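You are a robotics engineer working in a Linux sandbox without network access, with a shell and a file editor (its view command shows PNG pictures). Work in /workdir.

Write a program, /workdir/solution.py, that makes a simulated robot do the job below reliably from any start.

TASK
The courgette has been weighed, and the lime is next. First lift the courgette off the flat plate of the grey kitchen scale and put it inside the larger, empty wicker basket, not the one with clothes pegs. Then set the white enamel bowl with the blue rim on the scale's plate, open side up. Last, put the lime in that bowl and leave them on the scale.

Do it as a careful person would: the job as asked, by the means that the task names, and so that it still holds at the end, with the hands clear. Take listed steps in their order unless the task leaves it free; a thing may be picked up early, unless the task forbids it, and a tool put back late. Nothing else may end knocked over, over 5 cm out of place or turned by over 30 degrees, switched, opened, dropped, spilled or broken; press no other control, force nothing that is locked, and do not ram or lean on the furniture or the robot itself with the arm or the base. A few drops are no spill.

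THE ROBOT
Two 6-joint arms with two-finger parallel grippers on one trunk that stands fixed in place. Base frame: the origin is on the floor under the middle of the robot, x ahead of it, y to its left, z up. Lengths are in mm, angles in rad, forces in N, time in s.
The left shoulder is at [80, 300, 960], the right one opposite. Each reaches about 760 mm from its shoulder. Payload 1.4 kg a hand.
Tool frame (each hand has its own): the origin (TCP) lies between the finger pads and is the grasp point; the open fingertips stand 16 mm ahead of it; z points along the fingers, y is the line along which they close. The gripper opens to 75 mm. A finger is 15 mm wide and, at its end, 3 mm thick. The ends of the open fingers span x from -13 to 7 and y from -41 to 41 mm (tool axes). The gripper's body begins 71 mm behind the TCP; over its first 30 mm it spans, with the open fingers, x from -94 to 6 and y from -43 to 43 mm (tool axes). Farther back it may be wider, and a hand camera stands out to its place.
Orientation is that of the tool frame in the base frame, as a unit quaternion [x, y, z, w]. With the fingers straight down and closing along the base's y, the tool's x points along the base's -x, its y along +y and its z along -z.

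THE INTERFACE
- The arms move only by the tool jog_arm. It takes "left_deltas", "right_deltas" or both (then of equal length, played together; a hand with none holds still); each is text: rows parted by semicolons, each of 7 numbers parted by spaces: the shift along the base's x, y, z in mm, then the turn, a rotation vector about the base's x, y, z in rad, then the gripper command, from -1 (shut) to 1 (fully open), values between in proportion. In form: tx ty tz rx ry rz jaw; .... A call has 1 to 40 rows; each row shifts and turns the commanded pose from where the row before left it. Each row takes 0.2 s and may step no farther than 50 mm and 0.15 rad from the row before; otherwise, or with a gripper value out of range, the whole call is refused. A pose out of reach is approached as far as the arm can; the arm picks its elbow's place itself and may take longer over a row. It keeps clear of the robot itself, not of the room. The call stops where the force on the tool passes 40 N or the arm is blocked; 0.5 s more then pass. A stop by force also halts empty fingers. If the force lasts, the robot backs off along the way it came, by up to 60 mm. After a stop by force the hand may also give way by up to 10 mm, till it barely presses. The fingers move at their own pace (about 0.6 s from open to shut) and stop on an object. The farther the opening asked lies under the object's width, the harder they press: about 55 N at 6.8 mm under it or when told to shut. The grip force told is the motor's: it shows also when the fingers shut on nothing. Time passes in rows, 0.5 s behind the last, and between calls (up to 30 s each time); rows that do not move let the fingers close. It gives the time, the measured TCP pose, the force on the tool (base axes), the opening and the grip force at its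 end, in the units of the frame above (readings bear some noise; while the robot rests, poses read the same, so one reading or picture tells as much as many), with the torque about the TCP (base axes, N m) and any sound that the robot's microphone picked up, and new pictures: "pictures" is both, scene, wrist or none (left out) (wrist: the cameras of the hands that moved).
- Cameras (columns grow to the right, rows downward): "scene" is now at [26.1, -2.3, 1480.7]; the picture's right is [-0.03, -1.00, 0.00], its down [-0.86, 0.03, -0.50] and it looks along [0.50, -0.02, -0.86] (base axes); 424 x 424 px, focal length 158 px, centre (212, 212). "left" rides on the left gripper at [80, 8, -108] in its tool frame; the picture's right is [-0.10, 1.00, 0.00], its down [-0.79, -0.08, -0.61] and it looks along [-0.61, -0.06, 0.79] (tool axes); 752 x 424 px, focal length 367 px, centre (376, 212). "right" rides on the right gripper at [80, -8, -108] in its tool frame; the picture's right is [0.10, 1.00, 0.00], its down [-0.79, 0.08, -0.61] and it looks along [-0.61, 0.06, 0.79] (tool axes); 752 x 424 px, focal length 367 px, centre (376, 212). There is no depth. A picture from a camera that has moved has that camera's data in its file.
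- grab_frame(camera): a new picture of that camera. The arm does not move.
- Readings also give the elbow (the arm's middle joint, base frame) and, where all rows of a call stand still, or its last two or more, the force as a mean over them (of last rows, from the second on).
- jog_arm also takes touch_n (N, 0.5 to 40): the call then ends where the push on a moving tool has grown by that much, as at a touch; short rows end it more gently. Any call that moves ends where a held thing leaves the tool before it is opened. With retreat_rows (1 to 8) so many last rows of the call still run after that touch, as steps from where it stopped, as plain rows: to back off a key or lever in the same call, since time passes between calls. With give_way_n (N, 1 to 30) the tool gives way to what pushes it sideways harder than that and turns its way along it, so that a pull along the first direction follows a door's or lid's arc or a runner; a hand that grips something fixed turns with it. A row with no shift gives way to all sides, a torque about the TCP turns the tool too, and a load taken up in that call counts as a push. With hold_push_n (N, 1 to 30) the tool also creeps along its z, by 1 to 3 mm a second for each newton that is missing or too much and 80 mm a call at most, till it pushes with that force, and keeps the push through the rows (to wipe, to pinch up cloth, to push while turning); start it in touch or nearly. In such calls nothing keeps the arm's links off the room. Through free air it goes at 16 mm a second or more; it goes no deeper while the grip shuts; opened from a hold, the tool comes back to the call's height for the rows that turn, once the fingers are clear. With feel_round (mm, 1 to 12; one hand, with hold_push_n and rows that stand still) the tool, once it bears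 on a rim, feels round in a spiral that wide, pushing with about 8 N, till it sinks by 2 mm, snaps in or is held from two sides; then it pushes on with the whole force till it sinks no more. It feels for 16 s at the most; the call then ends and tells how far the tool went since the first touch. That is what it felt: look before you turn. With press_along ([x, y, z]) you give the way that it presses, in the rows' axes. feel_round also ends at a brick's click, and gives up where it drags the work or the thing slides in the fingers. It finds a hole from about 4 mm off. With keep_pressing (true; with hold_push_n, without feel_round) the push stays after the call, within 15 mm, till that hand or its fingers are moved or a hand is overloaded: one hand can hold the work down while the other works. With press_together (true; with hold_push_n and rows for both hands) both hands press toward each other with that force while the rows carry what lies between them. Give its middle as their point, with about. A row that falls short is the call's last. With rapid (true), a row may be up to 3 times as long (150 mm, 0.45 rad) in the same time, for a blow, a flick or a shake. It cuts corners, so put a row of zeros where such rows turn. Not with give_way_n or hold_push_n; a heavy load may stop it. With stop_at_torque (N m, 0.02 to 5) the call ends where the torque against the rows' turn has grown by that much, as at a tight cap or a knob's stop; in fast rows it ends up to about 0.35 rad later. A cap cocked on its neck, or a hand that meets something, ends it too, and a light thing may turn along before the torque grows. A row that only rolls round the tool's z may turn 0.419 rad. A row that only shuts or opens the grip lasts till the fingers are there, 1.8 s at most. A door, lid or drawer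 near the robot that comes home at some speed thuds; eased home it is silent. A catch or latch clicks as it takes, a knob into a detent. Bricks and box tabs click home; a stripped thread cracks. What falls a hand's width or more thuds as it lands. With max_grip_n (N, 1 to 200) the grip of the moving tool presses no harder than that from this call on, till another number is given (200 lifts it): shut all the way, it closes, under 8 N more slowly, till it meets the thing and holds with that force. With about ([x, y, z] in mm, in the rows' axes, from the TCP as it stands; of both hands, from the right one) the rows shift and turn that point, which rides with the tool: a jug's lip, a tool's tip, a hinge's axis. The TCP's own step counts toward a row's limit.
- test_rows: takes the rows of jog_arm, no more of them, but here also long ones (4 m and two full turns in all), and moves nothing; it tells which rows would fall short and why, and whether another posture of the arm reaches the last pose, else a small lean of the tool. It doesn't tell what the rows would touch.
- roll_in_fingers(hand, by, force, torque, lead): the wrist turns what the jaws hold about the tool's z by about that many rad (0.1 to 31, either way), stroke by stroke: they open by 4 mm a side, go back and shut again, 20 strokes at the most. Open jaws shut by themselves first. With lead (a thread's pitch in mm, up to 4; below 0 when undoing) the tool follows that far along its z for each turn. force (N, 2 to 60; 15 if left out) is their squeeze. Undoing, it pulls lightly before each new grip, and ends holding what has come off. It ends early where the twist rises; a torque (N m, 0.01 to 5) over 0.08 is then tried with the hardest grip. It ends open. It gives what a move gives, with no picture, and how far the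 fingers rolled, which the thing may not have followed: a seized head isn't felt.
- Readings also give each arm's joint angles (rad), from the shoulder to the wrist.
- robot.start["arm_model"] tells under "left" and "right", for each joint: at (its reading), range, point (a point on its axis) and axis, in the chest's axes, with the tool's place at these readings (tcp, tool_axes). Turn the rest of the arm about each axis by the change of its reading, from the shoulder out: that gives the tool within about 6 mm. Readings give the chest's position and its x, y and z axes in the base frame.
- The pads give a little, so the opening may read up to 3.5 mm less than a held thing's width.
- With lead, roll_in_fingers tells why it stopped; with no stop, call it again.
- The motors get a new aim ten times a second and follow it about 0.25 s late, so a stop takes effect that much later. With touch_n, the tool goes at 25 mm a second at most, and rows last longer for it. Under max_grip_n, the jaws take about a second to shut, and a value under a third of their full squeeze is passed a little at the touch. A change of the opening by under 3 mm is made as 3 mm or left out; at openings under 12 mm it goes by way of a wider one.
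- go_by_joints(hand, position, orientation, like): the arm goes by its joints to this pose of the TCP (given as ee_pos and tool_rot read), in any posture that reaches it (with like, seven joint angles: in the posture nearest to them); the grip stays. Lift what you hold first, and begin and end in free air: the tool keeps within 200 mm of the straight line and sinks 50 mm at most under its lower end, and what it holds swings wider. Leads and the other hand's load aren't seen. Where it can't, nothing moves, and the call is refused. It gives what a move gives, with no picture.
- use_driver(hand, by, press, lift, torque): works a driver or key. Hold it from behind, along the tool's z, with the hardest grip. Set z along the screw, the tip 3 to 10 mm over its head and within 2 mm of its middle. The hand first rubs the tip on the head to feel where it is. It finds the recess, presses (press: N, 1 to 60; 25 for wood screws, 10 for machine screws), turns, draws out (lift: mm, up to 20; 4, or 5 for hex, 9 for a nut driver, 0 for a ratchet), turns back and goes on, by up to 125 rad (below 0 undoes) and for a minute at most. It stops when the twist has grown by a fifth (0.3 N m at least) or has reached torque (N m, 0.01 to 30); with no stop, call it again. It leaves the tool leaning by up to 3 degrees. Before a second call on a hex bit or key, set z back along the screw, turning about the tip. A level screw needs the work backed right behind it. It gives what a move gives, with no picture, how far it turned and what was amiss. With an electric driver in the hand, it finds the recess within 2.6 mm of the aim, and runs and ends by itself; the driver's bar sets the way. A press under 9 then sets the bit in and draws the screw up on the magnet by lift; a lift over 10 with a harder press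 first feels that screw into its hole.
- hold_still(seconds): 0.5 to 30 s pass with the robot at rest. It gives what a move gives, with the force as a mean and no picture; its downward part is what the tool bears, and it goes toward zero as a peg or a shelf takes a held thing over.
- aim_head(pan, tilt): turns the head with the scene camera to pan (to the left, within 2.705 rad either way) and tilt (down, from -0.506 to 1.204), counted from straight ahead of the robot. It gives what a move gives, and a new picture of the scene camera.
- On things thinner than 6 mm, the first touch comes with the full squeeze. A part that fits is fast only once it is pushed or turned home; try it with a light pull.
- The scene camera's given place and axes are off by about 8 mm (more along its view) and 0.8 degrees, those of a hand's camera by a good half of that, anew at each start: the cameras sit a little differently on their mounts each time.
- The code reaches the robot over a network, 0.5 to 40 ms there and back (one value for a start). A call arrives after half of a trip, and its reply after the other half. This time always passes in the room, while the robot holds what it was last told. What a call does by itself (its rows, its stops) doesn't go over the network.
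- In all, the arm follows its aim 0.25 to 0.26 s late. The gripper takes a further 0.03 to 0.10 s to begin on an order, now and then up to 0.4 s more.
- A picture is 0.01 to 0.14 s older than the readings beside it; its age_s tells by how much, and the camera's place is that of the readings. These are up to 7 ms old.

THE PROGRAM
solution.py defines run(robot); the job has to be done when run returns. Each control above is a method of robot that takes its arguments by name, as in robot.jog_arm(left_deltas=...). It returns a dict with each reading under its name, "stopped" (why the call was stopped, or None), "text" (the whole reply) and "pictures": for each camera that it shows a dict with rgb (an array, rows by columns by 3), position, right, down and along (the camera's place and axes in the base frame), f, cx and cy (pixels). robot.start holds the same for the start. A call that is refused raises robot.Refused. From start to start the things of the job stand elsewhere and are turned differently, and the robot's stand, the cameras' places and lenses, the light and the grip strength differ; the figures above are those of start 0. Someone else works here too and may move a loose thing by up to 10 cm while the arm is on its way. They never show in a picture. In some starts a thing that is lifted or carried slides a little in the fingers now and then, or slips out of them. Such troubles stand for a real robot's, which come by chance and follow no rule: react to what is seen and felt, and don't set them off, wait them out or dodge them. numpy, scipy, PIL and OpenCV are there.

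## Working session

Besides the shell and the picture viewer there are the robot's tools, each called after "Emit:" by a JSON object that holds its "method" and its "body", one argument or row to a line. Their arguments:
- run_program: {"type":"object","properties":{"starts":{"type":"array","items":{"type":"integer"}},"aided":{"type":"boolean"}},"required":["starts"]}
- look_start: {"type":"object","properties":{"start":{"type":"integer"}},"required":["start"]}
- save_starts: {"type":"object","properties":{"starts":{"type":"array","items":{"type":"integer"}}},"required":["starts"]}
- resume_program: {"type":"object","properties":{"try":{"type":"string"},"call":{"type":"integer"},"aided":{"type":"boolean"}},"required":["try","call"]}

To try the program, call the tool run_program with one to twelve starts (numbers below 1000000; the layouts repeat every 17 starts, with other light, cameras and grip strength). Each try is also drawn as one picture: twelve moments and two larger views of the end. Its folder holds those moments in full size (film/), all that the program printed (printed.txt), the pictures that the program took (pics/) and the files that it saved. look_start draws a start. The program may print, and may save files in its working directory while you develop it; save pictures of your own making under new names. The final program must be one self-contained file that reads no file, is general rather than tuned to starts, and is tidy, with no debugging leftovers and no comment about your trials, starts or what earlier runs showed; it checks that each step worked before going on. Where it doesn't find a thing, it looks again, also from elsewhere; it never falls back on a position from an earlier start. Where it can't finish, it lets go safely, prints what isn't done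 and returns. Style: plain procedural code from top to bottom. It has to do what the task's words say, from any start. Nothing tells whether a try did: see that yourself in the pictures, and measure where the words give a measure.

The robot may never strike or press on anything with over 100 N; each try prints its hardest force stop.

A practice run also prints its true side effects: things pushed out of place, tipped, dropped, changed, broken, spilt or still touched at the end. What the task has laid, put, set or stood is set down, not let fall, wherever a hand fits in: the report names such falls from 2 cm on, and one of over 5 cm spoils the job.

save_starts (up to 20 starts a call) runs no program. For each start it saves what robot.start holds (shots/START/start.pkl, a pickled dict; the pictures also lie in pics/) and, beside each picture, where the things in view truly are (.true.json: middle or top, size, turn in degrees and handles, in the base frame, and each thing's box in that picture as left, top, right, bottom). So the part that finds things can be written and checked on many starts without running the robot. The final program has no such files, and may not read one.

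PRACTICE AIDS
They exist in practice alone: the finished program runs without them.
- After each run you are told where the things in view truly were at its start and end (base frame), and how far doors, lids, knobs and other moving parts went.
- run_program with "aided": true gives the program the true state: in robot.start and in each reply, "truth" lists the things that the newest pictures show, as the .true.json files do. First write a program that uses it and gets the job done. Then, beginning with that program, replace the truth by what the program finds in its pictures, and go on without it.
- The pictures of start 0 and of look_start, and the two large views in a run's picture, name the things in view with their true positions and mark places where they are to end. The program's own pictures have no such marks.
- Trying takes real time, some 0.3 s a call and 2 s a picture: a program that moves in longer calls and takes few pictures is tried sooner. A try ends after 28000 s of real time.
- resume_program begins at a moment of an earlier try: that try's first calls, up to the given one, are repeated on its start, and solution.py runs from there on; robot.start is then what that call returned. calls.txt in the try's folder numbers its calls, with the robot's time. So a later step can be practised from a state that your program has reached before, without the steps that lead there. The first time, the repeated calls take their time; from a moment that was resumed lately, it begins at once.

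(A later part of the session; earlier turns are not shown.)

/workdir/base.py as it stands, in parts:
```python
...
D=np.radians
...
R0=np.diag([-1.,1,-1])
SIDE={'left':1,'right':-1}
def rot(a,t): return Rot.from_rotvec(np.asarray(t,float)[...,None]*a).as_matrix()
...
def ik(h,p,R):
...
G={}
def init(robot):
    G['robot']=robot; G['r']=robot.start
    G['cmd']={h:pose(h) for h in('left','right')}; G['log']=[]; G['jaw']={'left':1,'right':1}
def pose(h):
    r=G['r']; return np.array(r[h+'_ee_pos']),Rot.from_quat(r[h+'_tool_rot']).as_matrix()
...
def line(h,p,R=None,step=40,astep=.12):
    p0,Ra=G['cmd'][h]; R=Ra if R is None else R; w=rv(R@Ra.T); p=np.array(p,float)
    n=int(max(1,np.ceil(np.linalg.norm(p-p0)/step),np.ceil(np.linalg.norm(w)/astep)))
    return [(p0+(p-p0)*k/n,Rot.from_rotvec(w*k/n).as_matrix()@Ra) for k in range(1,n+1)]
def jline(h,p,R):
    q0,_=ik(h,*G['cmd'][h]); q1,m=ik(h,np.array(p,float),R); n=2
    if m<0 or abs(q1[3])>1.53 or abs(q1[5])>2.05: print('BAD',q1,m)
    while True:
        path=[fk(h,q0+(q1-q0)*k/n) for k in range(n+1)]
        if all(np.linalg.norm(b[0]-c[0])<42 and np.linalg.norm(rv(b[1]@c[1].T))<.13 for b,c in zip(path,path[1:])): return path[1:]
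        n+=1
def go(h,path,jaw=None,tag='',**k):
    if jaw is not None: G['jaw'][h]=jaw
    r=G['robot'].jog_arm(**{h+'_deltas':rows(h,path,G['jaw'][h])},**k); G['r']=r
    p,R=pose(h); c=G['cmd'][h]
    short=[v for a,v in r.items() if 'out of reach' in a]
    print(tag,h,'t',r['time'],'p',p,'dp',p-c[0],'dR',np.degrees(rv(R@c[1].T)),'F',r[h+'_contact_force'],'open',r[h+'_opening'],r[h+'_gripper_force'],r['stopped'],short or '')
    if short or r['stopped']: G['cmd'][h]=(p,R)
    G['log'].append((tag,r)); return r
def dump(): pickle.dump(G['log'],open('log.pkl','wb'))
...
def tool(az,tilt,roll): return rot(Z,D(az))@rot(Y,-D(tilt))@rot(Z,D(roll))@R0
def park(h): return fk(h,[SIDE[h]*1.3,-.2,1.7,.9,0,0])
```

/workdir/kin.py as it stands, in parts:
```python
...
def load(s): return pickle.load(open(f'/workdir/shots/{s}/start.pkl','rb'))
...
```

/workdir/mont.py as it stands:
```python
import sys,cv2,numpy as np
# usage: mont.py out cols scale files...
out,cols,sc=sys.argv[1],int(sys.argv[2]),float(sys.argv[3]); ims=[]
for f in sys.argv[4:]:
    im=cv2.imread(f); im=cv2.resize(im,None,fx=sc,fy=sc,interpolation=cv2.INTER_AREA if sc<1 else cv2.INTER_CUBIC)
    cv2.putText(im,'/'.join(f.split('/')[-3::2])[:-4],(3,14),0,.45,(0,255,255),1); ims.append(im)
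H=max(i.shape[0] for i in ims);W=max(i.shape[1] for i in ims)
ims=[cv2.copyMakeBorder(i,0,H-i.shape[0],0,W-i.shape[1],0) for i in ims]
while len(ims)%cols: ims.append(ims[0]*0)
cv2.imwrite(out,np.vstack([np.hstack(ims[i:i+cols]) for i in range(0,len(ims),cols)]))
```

View /workdir/pics/m.png

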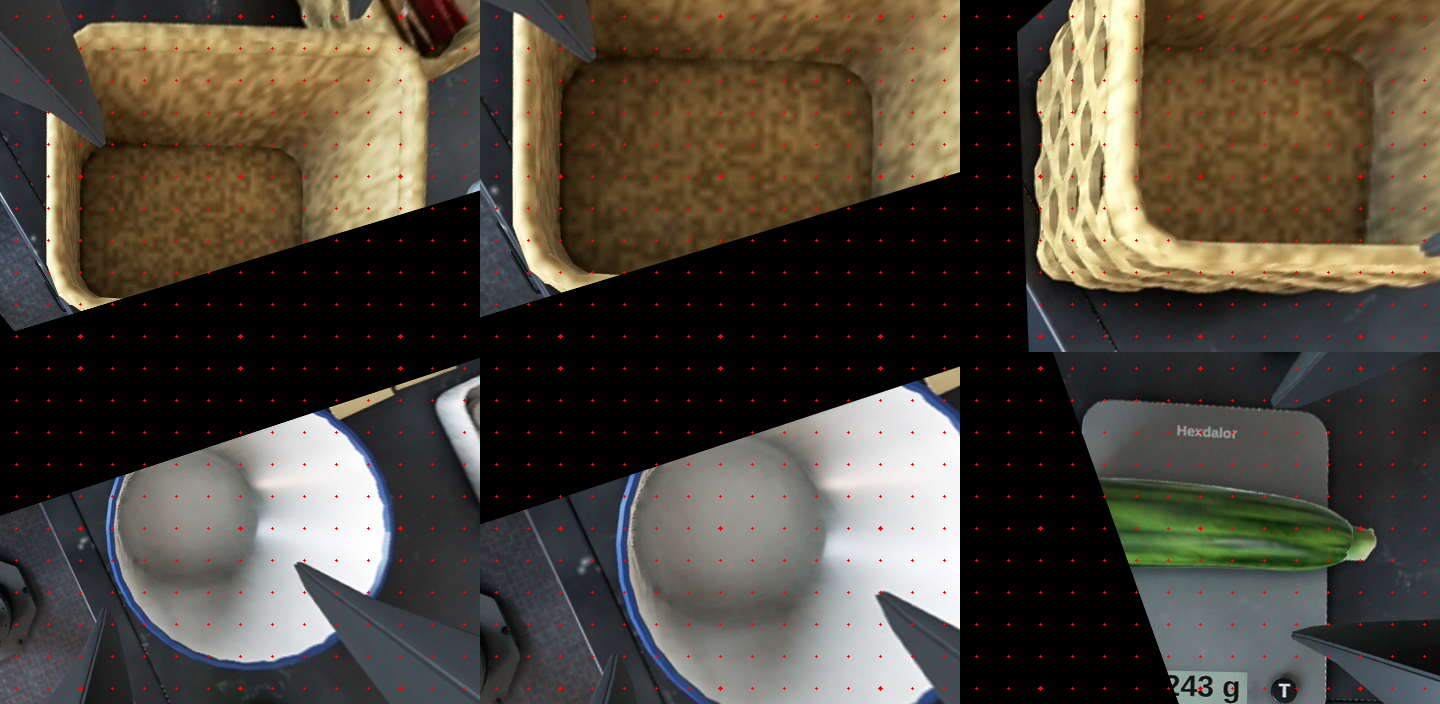

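```bash
cd /workdir; cat > feas.py <<'E'
from base import *
import json,itertools
def truth(s): return {x['name']:x for x in json.load(open(f'shots/{s}/pics/000_scene.true.json'))['things']}
T0=925
def hand_spheres(w):
    f=[(3,14,1.5),(-5,14,1.5),(4,0,3),(-13,0,3),(3,-15,4),(-28,-15,4),(1,-30,6),(-48,-30,6),(-1,-45,8),(-40,-45,8),(-72,-45,8),(-3,-58,10),(-45,-58,10),(-90,-58,10)]
    S=[(x,s*(w/2+r),z,r) for x,z,r in f for s in(-1,1)]
    S+=[(x,y,-80,12) for x in(-6,-44,-84) for y in(-32,0,32)]
    S+=[(-44,0,z,31) for z in(-110,-140,-170)]
    S+=[(85,0,-114,22),(55,0,-114,7),(35,0,-114,7),(15,0,-114,7)]
    return np.array(S,float)
def local(P,c,yaw): return (P-[c[0],c[1],T0])@rot(Z,yaw)
def rbox(Q,a,b,r):
    u=np.abs(Q[...,0])-a+r; v=np.abs(Q[...,1])-b+r
    return np.hypot(np.maximum(u,0),np.maximum(v,0))+np.minimum(np.maximum(u,v),0)-r
def d_basket(P,c,yaw):
    Q=local(P,c,yaw); h=np.clip(Q[...,2],0,74)
    return np.hypot(rbox(Q,103+h*.12,75+h*.1,28),np.maximum(Q[...,2]-74,0))-7
def d_scale(P,c):
    Q=local(P,c,0); s=rbox(Q,110,85,15); t=Q[...,2]-18
    return np.hypot(np.maximum(s,0),np.maximum(t,0))+np.minimum(np.maximum(s,t),0)
def d_bowl(P,c,z0):
    r=np.hypot(P[...,0]-c[0],P[...,1]-c[1])-58; z=P[...,2]-z0
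    t=np.clip((r*24+z*68)/(24*24+68*68),0,1)
    return np.hypot(r-24*t,z-68*t)-3
def pts(p,R,S): return p[...,None,:]+np.einsum('...ij,kj->...ki',R,S[:,:3])
def reach(h,p,R):
    q,m=ik(h,p,R)
    return np.minimum.reduce([m,200*(1.536-abs(q[...,3])),200*(1.536-abs(q[...,4])),200*(2.059-abs(q[...,5]))])
def grid(*a): return [g.ravel() for g in np.meshgrid(*a,indexing='ij')]
if __name__=='__main__':
  for s in range(17):
    T=truth(s); c=np.array(T['courgette']['centre']); sc=T['kitchen scale']['centre']; b=T['mending basket']; lime=np.array(T['lime']['centre'])
    h='right'
    al,be,ro,off=grid(D(np.arange(0,51,2.5)),D(np.arange(-10,46,5)),D([90,-90]),[-25,-10,5])
    R=rot(Y,-al)@rot(X,be)@rot(Z,ro)@R0
    p=c+off[:,None]*Y-R[:,:,2]*5
    S=hand_spheres(70); P=pts(p,R,S)
    cl=(np.minimum(d_scale(P,sc),P[...,2]-T0)-S[:,3])
    cl2=(np.minimum(d_basket(P,b['centre'],D(b['yaw'])),np.linalg.norm(P-lime,axis=-1)-30)-S[:,3]).min(1)
    ok=(np.minimum(reach(h,p,R),reach(h,p+[-15,-10,35],R))>6)&(cl[:,4:].min(1)>2)&(cl2>10)
    best=[]
    for i in np.where(ok)[0]:
        yw,a2,pi,zz=grid(D(b['yaw']+90+np.array([-36,-30,-24,24,30,36])[:,None]+[0,180]).ravel(),D(np.arange(-40,41,5)),D([-8,0,8]),[0,12])
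        C=rot(Z,yw)@rot(X,pi)@rot(Y,-a2+al[i])
        R2=C@R[i]; p2=np.array([*b['centre'][:2],T0+30])+zz[:,None]*Z+np.abs(pi)[:,None]*60*Z+C@(p[i]-c)
        k=np.minimum(reach(h,p2,R2),reach(h,p2+[0,0,85],R2))>6
        if not k.any(): continue
        S=hand_spheres(60); P=pts(p2[k],R2[k],S)
        m=(d_basket(P,b['centre'],D(b['yaw']))-S[:,3]).min(1)
        cost=np.degrees(al[i])**2/40+np.degrees(abs(be[i]))/10+abs(off[i]-5)/6+np.degrees(abs(a2[k]))/10+np.degrees(abs(pi[k]))/2+zz[k]/2+np.maximum(14-m,0)*2+100*(m<3)
        j=cost.argmin(); best.append((cost[j],*np.degrees([al[i],be[i],ro[i]]),off[i],cl[i].min(),*np.degrees([yw[k][j],a2[k][j],pi[k][j]]),zz[k][j],m[j]))
    print(s,ok.sum(),np.array(min(best)) if best else None)
E
time python3 feas.py
```

```text
0 487 [ 12.9  12.5  25.   90.  -25.    4.4 214.  -15.    0.    0.   14.2]
1 223 [ 40.9  22.5  25.   90.    5.   -1.2 -49.   25.    0.   12.    5.4]
2 0 None
3 549 [ 11.5  10.   25.   90.  -25.    5.9 226.  -15.    0.    0.   14.2]
4 150 [ 30.6  25.   30.   90.    5.   -2.3 313.   20.   -8.   12.   14.6]
5 165 [ 21.1  15.   45.   90.  -25.    3.9 258.  -20.   -8.    0.   14.1]
6 291 [ 30.7  17.5  40.   90.  -25.    2.1 -75.  -10.    8.   12.   12.5]
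7 560 [ 13.1   7.5  35.   90.  -25.    7.7 184.  -15.    0.    0.   13.2]
8 65 [ 19.4  12.5  45.   90.  -25.    5.3 -97.  -20.   -8.    0.   14.1]
9 577 [ 11.5  10.   25.   90.  -25.    5.9 225.  -15.    0.    0.   14.2]
10 23 [166.6  32.5   0.  -90.  -10.   -5.7  18.   35.   -8.   12.    1.9]
11 91 [ 28.1  25.   20.   90.  -25.   -2.5 344.   15.    8.    0.   16.1]
12 527 [  7.6   5.   30.   90.    5.    9.1 281.    0.   -8.    0.   14.1]
13 62 [ 26.5  20.   45.   90.  -25.    1.  240.   10.    0.   12.   14.1]
14 177 [ 24.4  22.5  20.   90.  -25.   -1.2 227.  -15.    0.    0.   12.4]
15 529 [   7.6    5.    30.    90.     5.     9.1 -101.     0.    -8.     0.    14.1]
16 69 [153.3  20.   45.   90.  -25.    1.  230.    5.    8.   12.    2.3]
real	0m12.133s
user	0m11.849s
sys	0m0.201s
```

```bash
cd /workdir; cat >> base.py <<'E'
def settle(h,p,R,tag='',n=3,tol=2.5,off=None,**k):
    off=np.zeros(3) if off is None else off
    for i in range(n):
        go(h,line(h,p+off,R,step=15),tag=tag,**k)
        e=p-pose(h)[0]
        if np.linalg.norm(e)<tol: break
        off=off+e
    print('    err',pose(h)[0]-p); return off
def show(*ns):
    for t in G['r']['truth']:
        if t['name'] in ns: print('      ',t['name'],t['centre'],t['yaw'],t['tilt'],t['foot_top_z'])
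def begin(robot):
    init(robot)
    for h in SIDE:
        p,R=G['cmd'][h]
        go(h,line(h,[p[0]-25,p[1],max(p[2],1010)],R),tag='up')
        go(h,jline(h,*park(h)),tag='park')
    G['r']=robot.aim_head(pan=0,tilt=.8); G['log'].append(('head',G['r']))
    return {t['name']:t for t in G['r']['truth']}
E
sed -i "s/r\['stopped'\],short or ''/(r['stopped'] or '')[:60],short or ''/" base.py
cat base.py > solution.py; cat >> solution.py <<'E'
def run(robot):
    T=begin(robot); h='right'
    c=np.array(T['courgette']['centre']); b=T['mending basket']
    R=rot(Y,-D(22))@rot(X,D(45))@tool(0,0,90); p=c+[0,-10,0]-R[:,2]*3
    go(h,jline(h,p+[-70,-50,110],R),tag='over')
    go(h,jline(h,p+[-25,-25,50],R),tag='hover',pictures='wrist')
    settle(h,p,R,'grasp'); show('courgette')
    go(h,line(h,*G['cmd'][h])*3,jaw=-1,tag='shut',pictures='wrist'); show('courgette','kitchen scale')
    go(h,line(h,p+[-15,-10,45],R,step=15),tag='lift',pictures='wrist'); show('courgette')
    go(h,line(h,p+[-55,-50,100],R,step=25),tag='lift'); show('courgette')
    yw=D(b['yaw']+90+30-180-90+90)
    for yw in D(np.array([b['yaw']+90+a+k for a in(-30,30) for k in(-180,0)])):
      for a2 in (10,20,30):
        R2=rot(Z,yw)@rot(Y,-D(a2))@rot(X,D(20))@tool(0,0,90); p2=np.array([*b['centre'][:2],958.])+rot(Z,yw)@[0,-10,0]
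        print(np.degrees(yw),a2,np.degrees(ik(h,p2,R2)[0]),ik(h,p2,R2)[1])
    yw=D(b['yaw']+90-30-180); R2=rot(Z,yw)@rot(Y,-D(30))@rot(X,D(20))@tool(0,0,90); p2=np.array([*b['centre'][:2],958.])+rot(Z,yw)@[0,-10,0]
    go(h,jline(h,p2+[-60,0,130],rot(Y,-D(10))@R2),tag='over',pictures='both'); show('courgette')
    go(h,jline(h,p2+[0,0,70],rot(Y,-D(6))@R2),tag='over',pictures='wrist'); show('courgette')
    for z in (45,30,15,0,-10,-20):
        go(h,line(h,p2+[0,0,z],R2,step=8),tag='down'); show('courgette','mending basket')
    go(h,line(h,*G['cmd'][h])*3,jaw=.65,tag='open',pictures='both'); show('courgette','mending basket')
    go(h,line(h,p2+[-30,0,90],R2,step=15),tag='up',pictures='both'); show('courgette','mending basket')
    go(h,jline(h,*park(h)),tag='park',pictures='scene')
    dump()
E
```

```text
(no output)
```

Emit:
{"method": "run_program", "body": {
  "starts": [16],
  "aided": true
}}

```text
start 16: the program ran to its end; ended at 41 s after 24 calls; force stops 0; side effects: courgette broken; mending basket was pushed out of place; picture: runs/006_start16/film.png
truly, at the start (base frame, mm): courgette middle [600.0, 19.0, 966.0], turned -90.0 degrees; mending basket middle [613.0, -306.0, 965.0], turned 104.0 degrees; enamel bowl middle [597.0, 398.0, 961.0], turned 40.0 degrees; kitchen scale pan top [608.0, 19.0, 943.0], turned -90.0 degrees; lime middle [569.0, 199.0, 948.0], turned -1.0 degrees; kitchen scale middle [590.0, 19.0, 934.0], turned -90.0 degrees; card laundry ticket middle [760.0, 310.0, 925.0], turned -90.0 degrees; cells drawer middle [767.0, 295.0, 772.0], slid to 0.0 (shut 0.0, open 460.0); pegs drawer middle [767.0, -360.0, 772.0], slid to 0.2 (shut 0.0, open 460.0); laundry pod middle [784.0, -170.0, 933.0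], turned -76.0 degrees; card laundry ticket middle [820.0, 310.0, 925.0], turned -95.0 degrees
truly, at the end (base frame, mm): courgette middle [553.0, 4.0, 961.0], turned -90.0 degrees; mending basket middle [608.0, -243.0, 965.0], turned 83.0 degrees; enamel bowl middle [597.0, 398.0, 961.0], turned 40.0 degrees; kitchen scale pan top [608.0, 19.0, 943.0], turned -90.0 degrees; lime middle [569.0, 199.0, 948.0], turned -1.0 degrees; rechargeable cell middle [561.0, 591.0, 932.0], turned -96.0 degrees
truly, parts that move: cells drawer slides from 0 (shut) to 460 (open) mm: 0 at the start, 0 to 0 on the way, 0 at the end; pegs drawer slides from 0 (shut) to 460 (open) mm: 0.2 at the start, 0.2 to 0.2 on the way, 0.2 at the end; kitchen scale tare button slides from 0 (shut) to 2 (open) mm: -0 at the start, -0 to -0 on the way, -0 at the end; pods drawer slides from 0 (shut) to 460 (open) mm: 0 at the start, 0 to 0 on the way, 0 at the end
.8  13.8 108.1 -33.8 -51. ] -118.81239718558209
over right t 25.4 p [ 551.  -312.9 1084.4] dp [ 0.8  2.7 -3.6] dR [ 0.5  0.9 -0.1] F [7.9, -0.9, 4.6] open 0.0 40.9  
       courgette [553.0, 4.0, 961.0] -90.0 71 [930.0, 993.0]
over right t 26.6 p [ 607.3 -313.4 1030.8] dp [-2.9  2.2  2.8] dR [ 0.1  0.1 -0.2] F [-9.4, 0.0, -3.8] open 0.0 41.7  
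       courgette [553.0, 4.0, 961.0] -90.0 71 [930.0, 993.0]
down right t 27.9 p [ 610.2 -315.  1008. ] dp [-0.   0.6  5. ] dR [ 0.2 -0.8 -0.2] F [-8.0, 0.5, -2.8] open 0.0 41.0  
       courgette [553.0, 4.0, 961.0] -90.0 71 [930.0, 993.0]
       mending basket [621.0, -218.0, 965.0] 103.0 0 [925.0, 1005.0]
down right t 28.8 p [ 609.8 -313.4  991.4] dp [-0.4  2.2  3.4] dR [ 0.2 -0.1  0.1] F [7.6, -0.4, 3.8] open 0.0 41.3  
       courgette [553.0, 4.0, 961.0] -90.0 71 [930.0, 993.0]
       mending basket [621.0, -218.0, 965.0] 103.0 0 [925.0, 1005.0]
down right t 29.8 p [ 613.6 -315.3  979.6] dp [3.4 0.3 6.6] dR [ 0.2 -1.2 -0.1] F [4.1, 1.1, 2.6] open 0.0 41.4  
       courgette [553.0, 4.0, 961.0] -90.0 71 [930.0, 993.0]
       mending basket [621.0, -218.0, 965.0] 103.0 0 [925.0, 1005.0]
down right t 30.7 p [ 618.5 -315.3  976.3] dp [ 8.3  0.3 18.3] dR [ 0.1 -2.9 -0. ] F [3.0, -0.1, 7.0] open 0.0 41.6  
       courgette [553.0, 4.0, 961.0] -90.0 71 [930.0, 993.0]
       mending basket [621.0, -218.0, 965.0] 103.0 0 [925.0, 1005.0]
down right t 31.6 p [ 618.8 -315.5  976.7] dp [ 8.6  0.1 28.7] dR [ 0.  -4.  -0.1] F [0.3, 1.0, 6.4] open 0.0 41.6  
       courgette [553.0, 4.0, 961.0] -90.0 71 [930.0, 993.0]
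       mending basket [621.0, -218.0, 965.0] 103.0 0 [925.0, 1005.0]
down right t 32.5 p [ 619.3 -315.   977.1] dp [ 9.1  0.6 39.1] dR [-0.1 -4.7  0. ] F [3.5, -1.0, 11.6] open 0.0 42.4  
       courgette [553.0, 4.0, 961.0] -90.0 71 [930.0, 993.0]
       mending basket [621.0, -218.0, 965.0] 103.0 0 [925.0, 1005.0]
open right t 34.0 p [ 638.  -317.7 1001.1] dp [27.8 -2.1 63.1] dR [ -1.1 -11.2   0.6] F [3.5, 0.0, 10.7] open 61.0 0.1  
       courgette [553.0, 4.0, 961.0] -90.0 71 [930.0, 993.0]
       mending basket [630.0, -227.0, 973.0] 95.0 6 [924.0, 1021.0]
up right t 36.2 p [ 581.3 -317.3 1040.2] dp [ 1.1 -1.7 -7.8] dR [-0.4  0.9  0.3] F [-2.6, 0.2, -4.3] open 61.8 0.1  
       courgette [553.0, 4.0, 961.0] -90.0 71 [930.0, 993.0]
       mending basket [608.0, -243.0, 965.0] 83.0 0 [925.0, 1005.0]
park right t 40.9 p [ 150.7 -624.6 1089.8] dp [0.4 0.6 0.7] dR [0.4 0.1 0.6] F [1.4, -5.4, 5.3] open 61.8 0.0
```

```bash
cd /workdir; sed -n 5,36p runs/006_start16/printed.txt | cut -c1-170; python3 mont.py pics/m.png 3 .6 $(ls runs/006_start16/pics/*right.png | tail -n +2)
```

```text
over right t 15.0 p [ 529.6  -43.7 1080.6] dp [ 0.4 -0.6  2.6] dR [ 0.1 -0.3 -0.5] F [-11.1, -3.5, -6.2] open 75.1 0.1  
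hover right t 15.9 p [ 570.1  -18.7 1017.8] dp [-4.1 -0.6 -0.2] dR [-0.   0.2 -0.1] F [-4.1, -1.9, -1.2] open 75.1 0.1  
grasp right t 17.5 p [596.3   5.5 976.4] dp [-2.9 -1.4  8.4] dR [ 0.3 -0.4 -0. ] F [-6.8, -2.3, -1.4] open 75.1 0.0  
grasp right t 18.2 p [602.6   8.9 976.7] dp [ 0.5  0.6 17.2] dR [ 0.9 -1.8 -0. ] F [-2.9, -1.6, 2.3] open 75.1 0.1  
grasp right t 18.9 p [607.4  12.8 978.2] dp [ 8.7  6.6 27.4] dR [ 2.6 -4.1  0.4] F [7.4, 3.7, 5.3] open 74.8 0.0  
    err [ 8.2  5.9 10.2]
       courgette [600.0, 19.0, 966.0] -90.0 0 [943.0, 989.0]
shut right t 20.5 p [603.2  11.  971.1] dp [ 4.5  4.8 20.3] dR [ 2.  -2.9  0.7] F [2.6, 1.0, 3.7] open 32.1 44.5  
       courgette [602.0, 18.0, 966.0] -90.0 0 [943.0, 989.0]
       kitchen scale [590.0, 19.0, 934.0] -90.0 0 [925.0, 943.0]
lift right t 22.2 p [ 584.2   -3.1 1018.7] dp [-0.   0.   5.7] dR [ 0.1 -1.   0. ] F [-0.2, 0.4, 0.5] open 0.0 41.8 stopped in row 5 (right hand): the held thing left the
       courgette [544.0, 4.0, 961.0] -90.0 95 [933.0, 990.0]
lift right t 23.5 p [ 545.8  -40.2 1059.9] dp [ 1.6  2.9 -8.1] dR [-0.4  0.5  0. ] F [10.9, 3.9, 5.4] open 0.0 41.7  
       courgette [553.0, 4.0, 961.0] -90.0 72 [930.0, 993.0]
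-16.0 10 [-2.5 63.6 13.8 88.2 17.1 76. ] -19.144400069668905
-16.0 20 [-1.7 46.5 47.1 62.3 14.6 76.1] 21.708625952178352
-16.0 30 [-0.9 34.8 71.  40.5 12.  76.6] 63.06074020156018
164.0 10 [   1.    68.    13.8  113.7  -16.2 -107.5] -118.52197630335581
164.0 20 [   0.2   70.2   13.8  120.7  -13.8 -105.7] -150.46570666652224
164.0 30 [  -0.5   72.6   13.8  127.4  -11.7 -103.7] -179.06436338404217
44.0 10 [ -4.7  66.2  13.8 109.2  20.4 142.1] -77.28868446338788
44.0 20 [ -7.   65.8  13.8 104.6  27.7 145.6] -51.569806128292726
44.0 30 [ -9.3  66.   13.8  99.8  35.5 148.6] -25.9925629252034
224.0 10 [  3.4  65.6  13.8  94.5 -21.5 -46.5] -65.51319734903325
224.0 20 [  5.2  67.5  13.8 101.1 -27.9 -48.3] -92.9579374479149
224.0 30 [  6.9  69.8  13.8 108.1 -33.8 -51. ] -118.81239718558209
over right t 25.4 p [ 551.  -312.9 1084.4] dp [ 0.8  2.7 -3.6] dR [ 0.5  0.9 -0.1] F [7.9, -0.9, 4.6] open 0.0 40.9  
       courgette [553.0, 4.0, 961.0] -90.0 71 [930.0, 993.0]
over right t 26.6 p [ 607.3 -313.4 1030.8] dp [-2.9  2.2  2.8] dR [ 0.1  0.1 -0.2] F [-9.4, 0.0, -3.8] open 0.0 41.7  
       courgette [553.0, 4.0, 961.0] -90.0 71 [930.0, 993.0]
down right t 27.9 p [ 610.2 -315.  1008. ] dp [-0.   0.6  5. ] dR [ 0.2 -0.8 -0.2] F [-8.0, 0.5, -2.8] open 0.0 41.0  
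       courgette [553.0, 4.0, 961.0] -90.0 71 [930.0, 993.0]
```

View /workdir/pics/m.png

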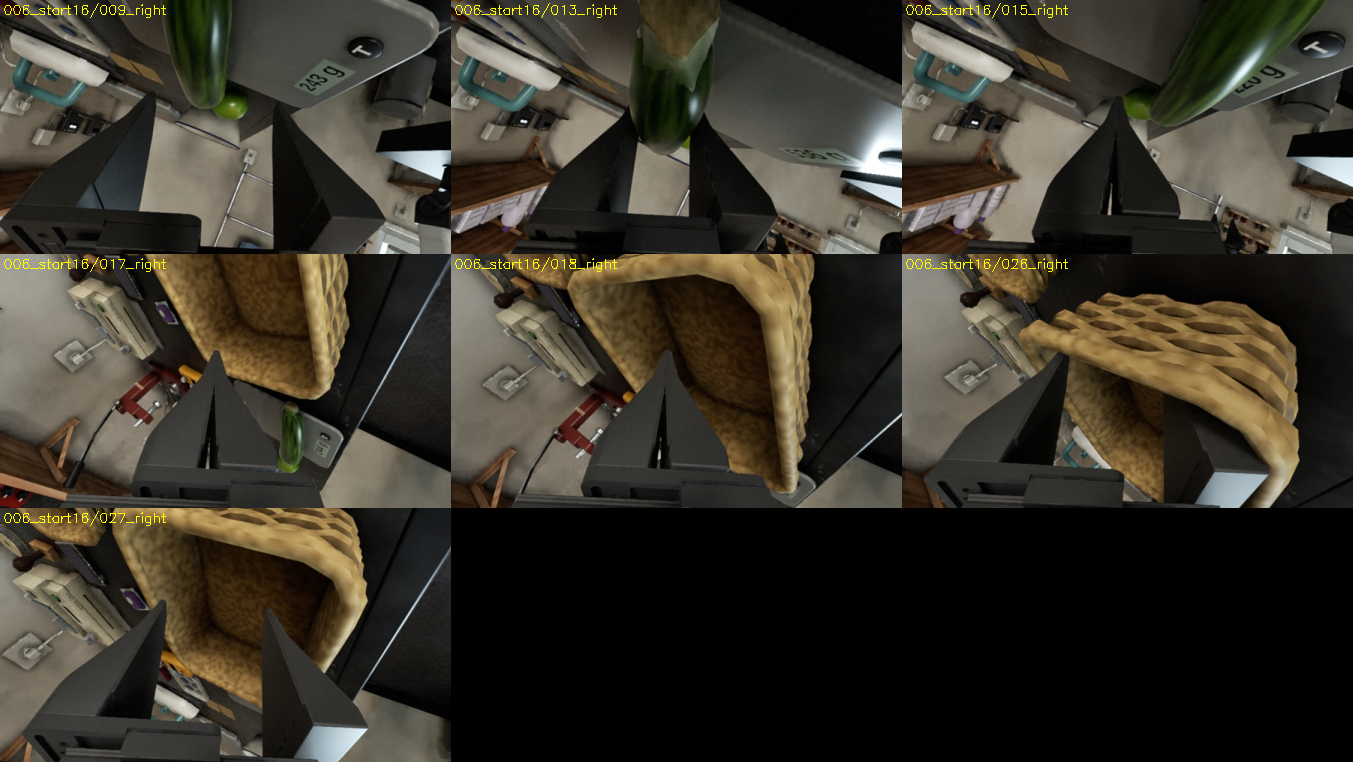

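```bash
cd /workdir; cat base.py > solution.py; cat >> solution.py <<'E'
def run(robot):
    T=begin(robot); h='right'
    c=np.array(T['courgette']['centre']); b=T['mending basket']
    F={-21:200,-22:25,-120:15,-95:8}[int(c[1])]
    R=rot(Y,-D(10))@rot(X,D(25))@tool(0,0,90); p=c+[0,0,0]-R[:,2]*0
    go(h,jline(h,p+[-70,-50,110],R),tag='over')
    go(h,jline(h,p+[-10,-20,50],R),tag='hover',pictures='both')
    settle(h,p,R,'grasp',n=2); show('courgette')
    go(h,line(h,*G['cmd'][h])*3,jaw=-1,tag='shut %d'%F,max_grip_n=F); show('courgette')
    go(h,line(h,*G['cmd'][h])*3,jaw=-1,tag='shut %d'%F,pictures='wrist')
    go(h,line(h,p+[0,0,35],R,step=10),tag='lift',pictures='wrist'); show('courgette')
    G['r']=robot.hold_still(seconds=5); show('courgette')
    go(h,line(h,p+[0,0,25],rot(X,-D(12))@R,step=10),tag='turn'); show('courgette')
    go(h,line(h,p+[0,0,0],rot(X,-D(12))@R,step=10),tag='down'); show('courgette')
    go(h,line(h,p+[0,0,-10],rot(X,-D(12))@R,step=10),tag='down'); show('courgette')
    go(h,line(h,*G['cmd'][h])*3,jaw=1,tag='open'); show('courgette')
    go(h,line(h,p+[-10,-20,60],R,step=15),tag='up')
    dump()
E
```

```text
(no output)
```

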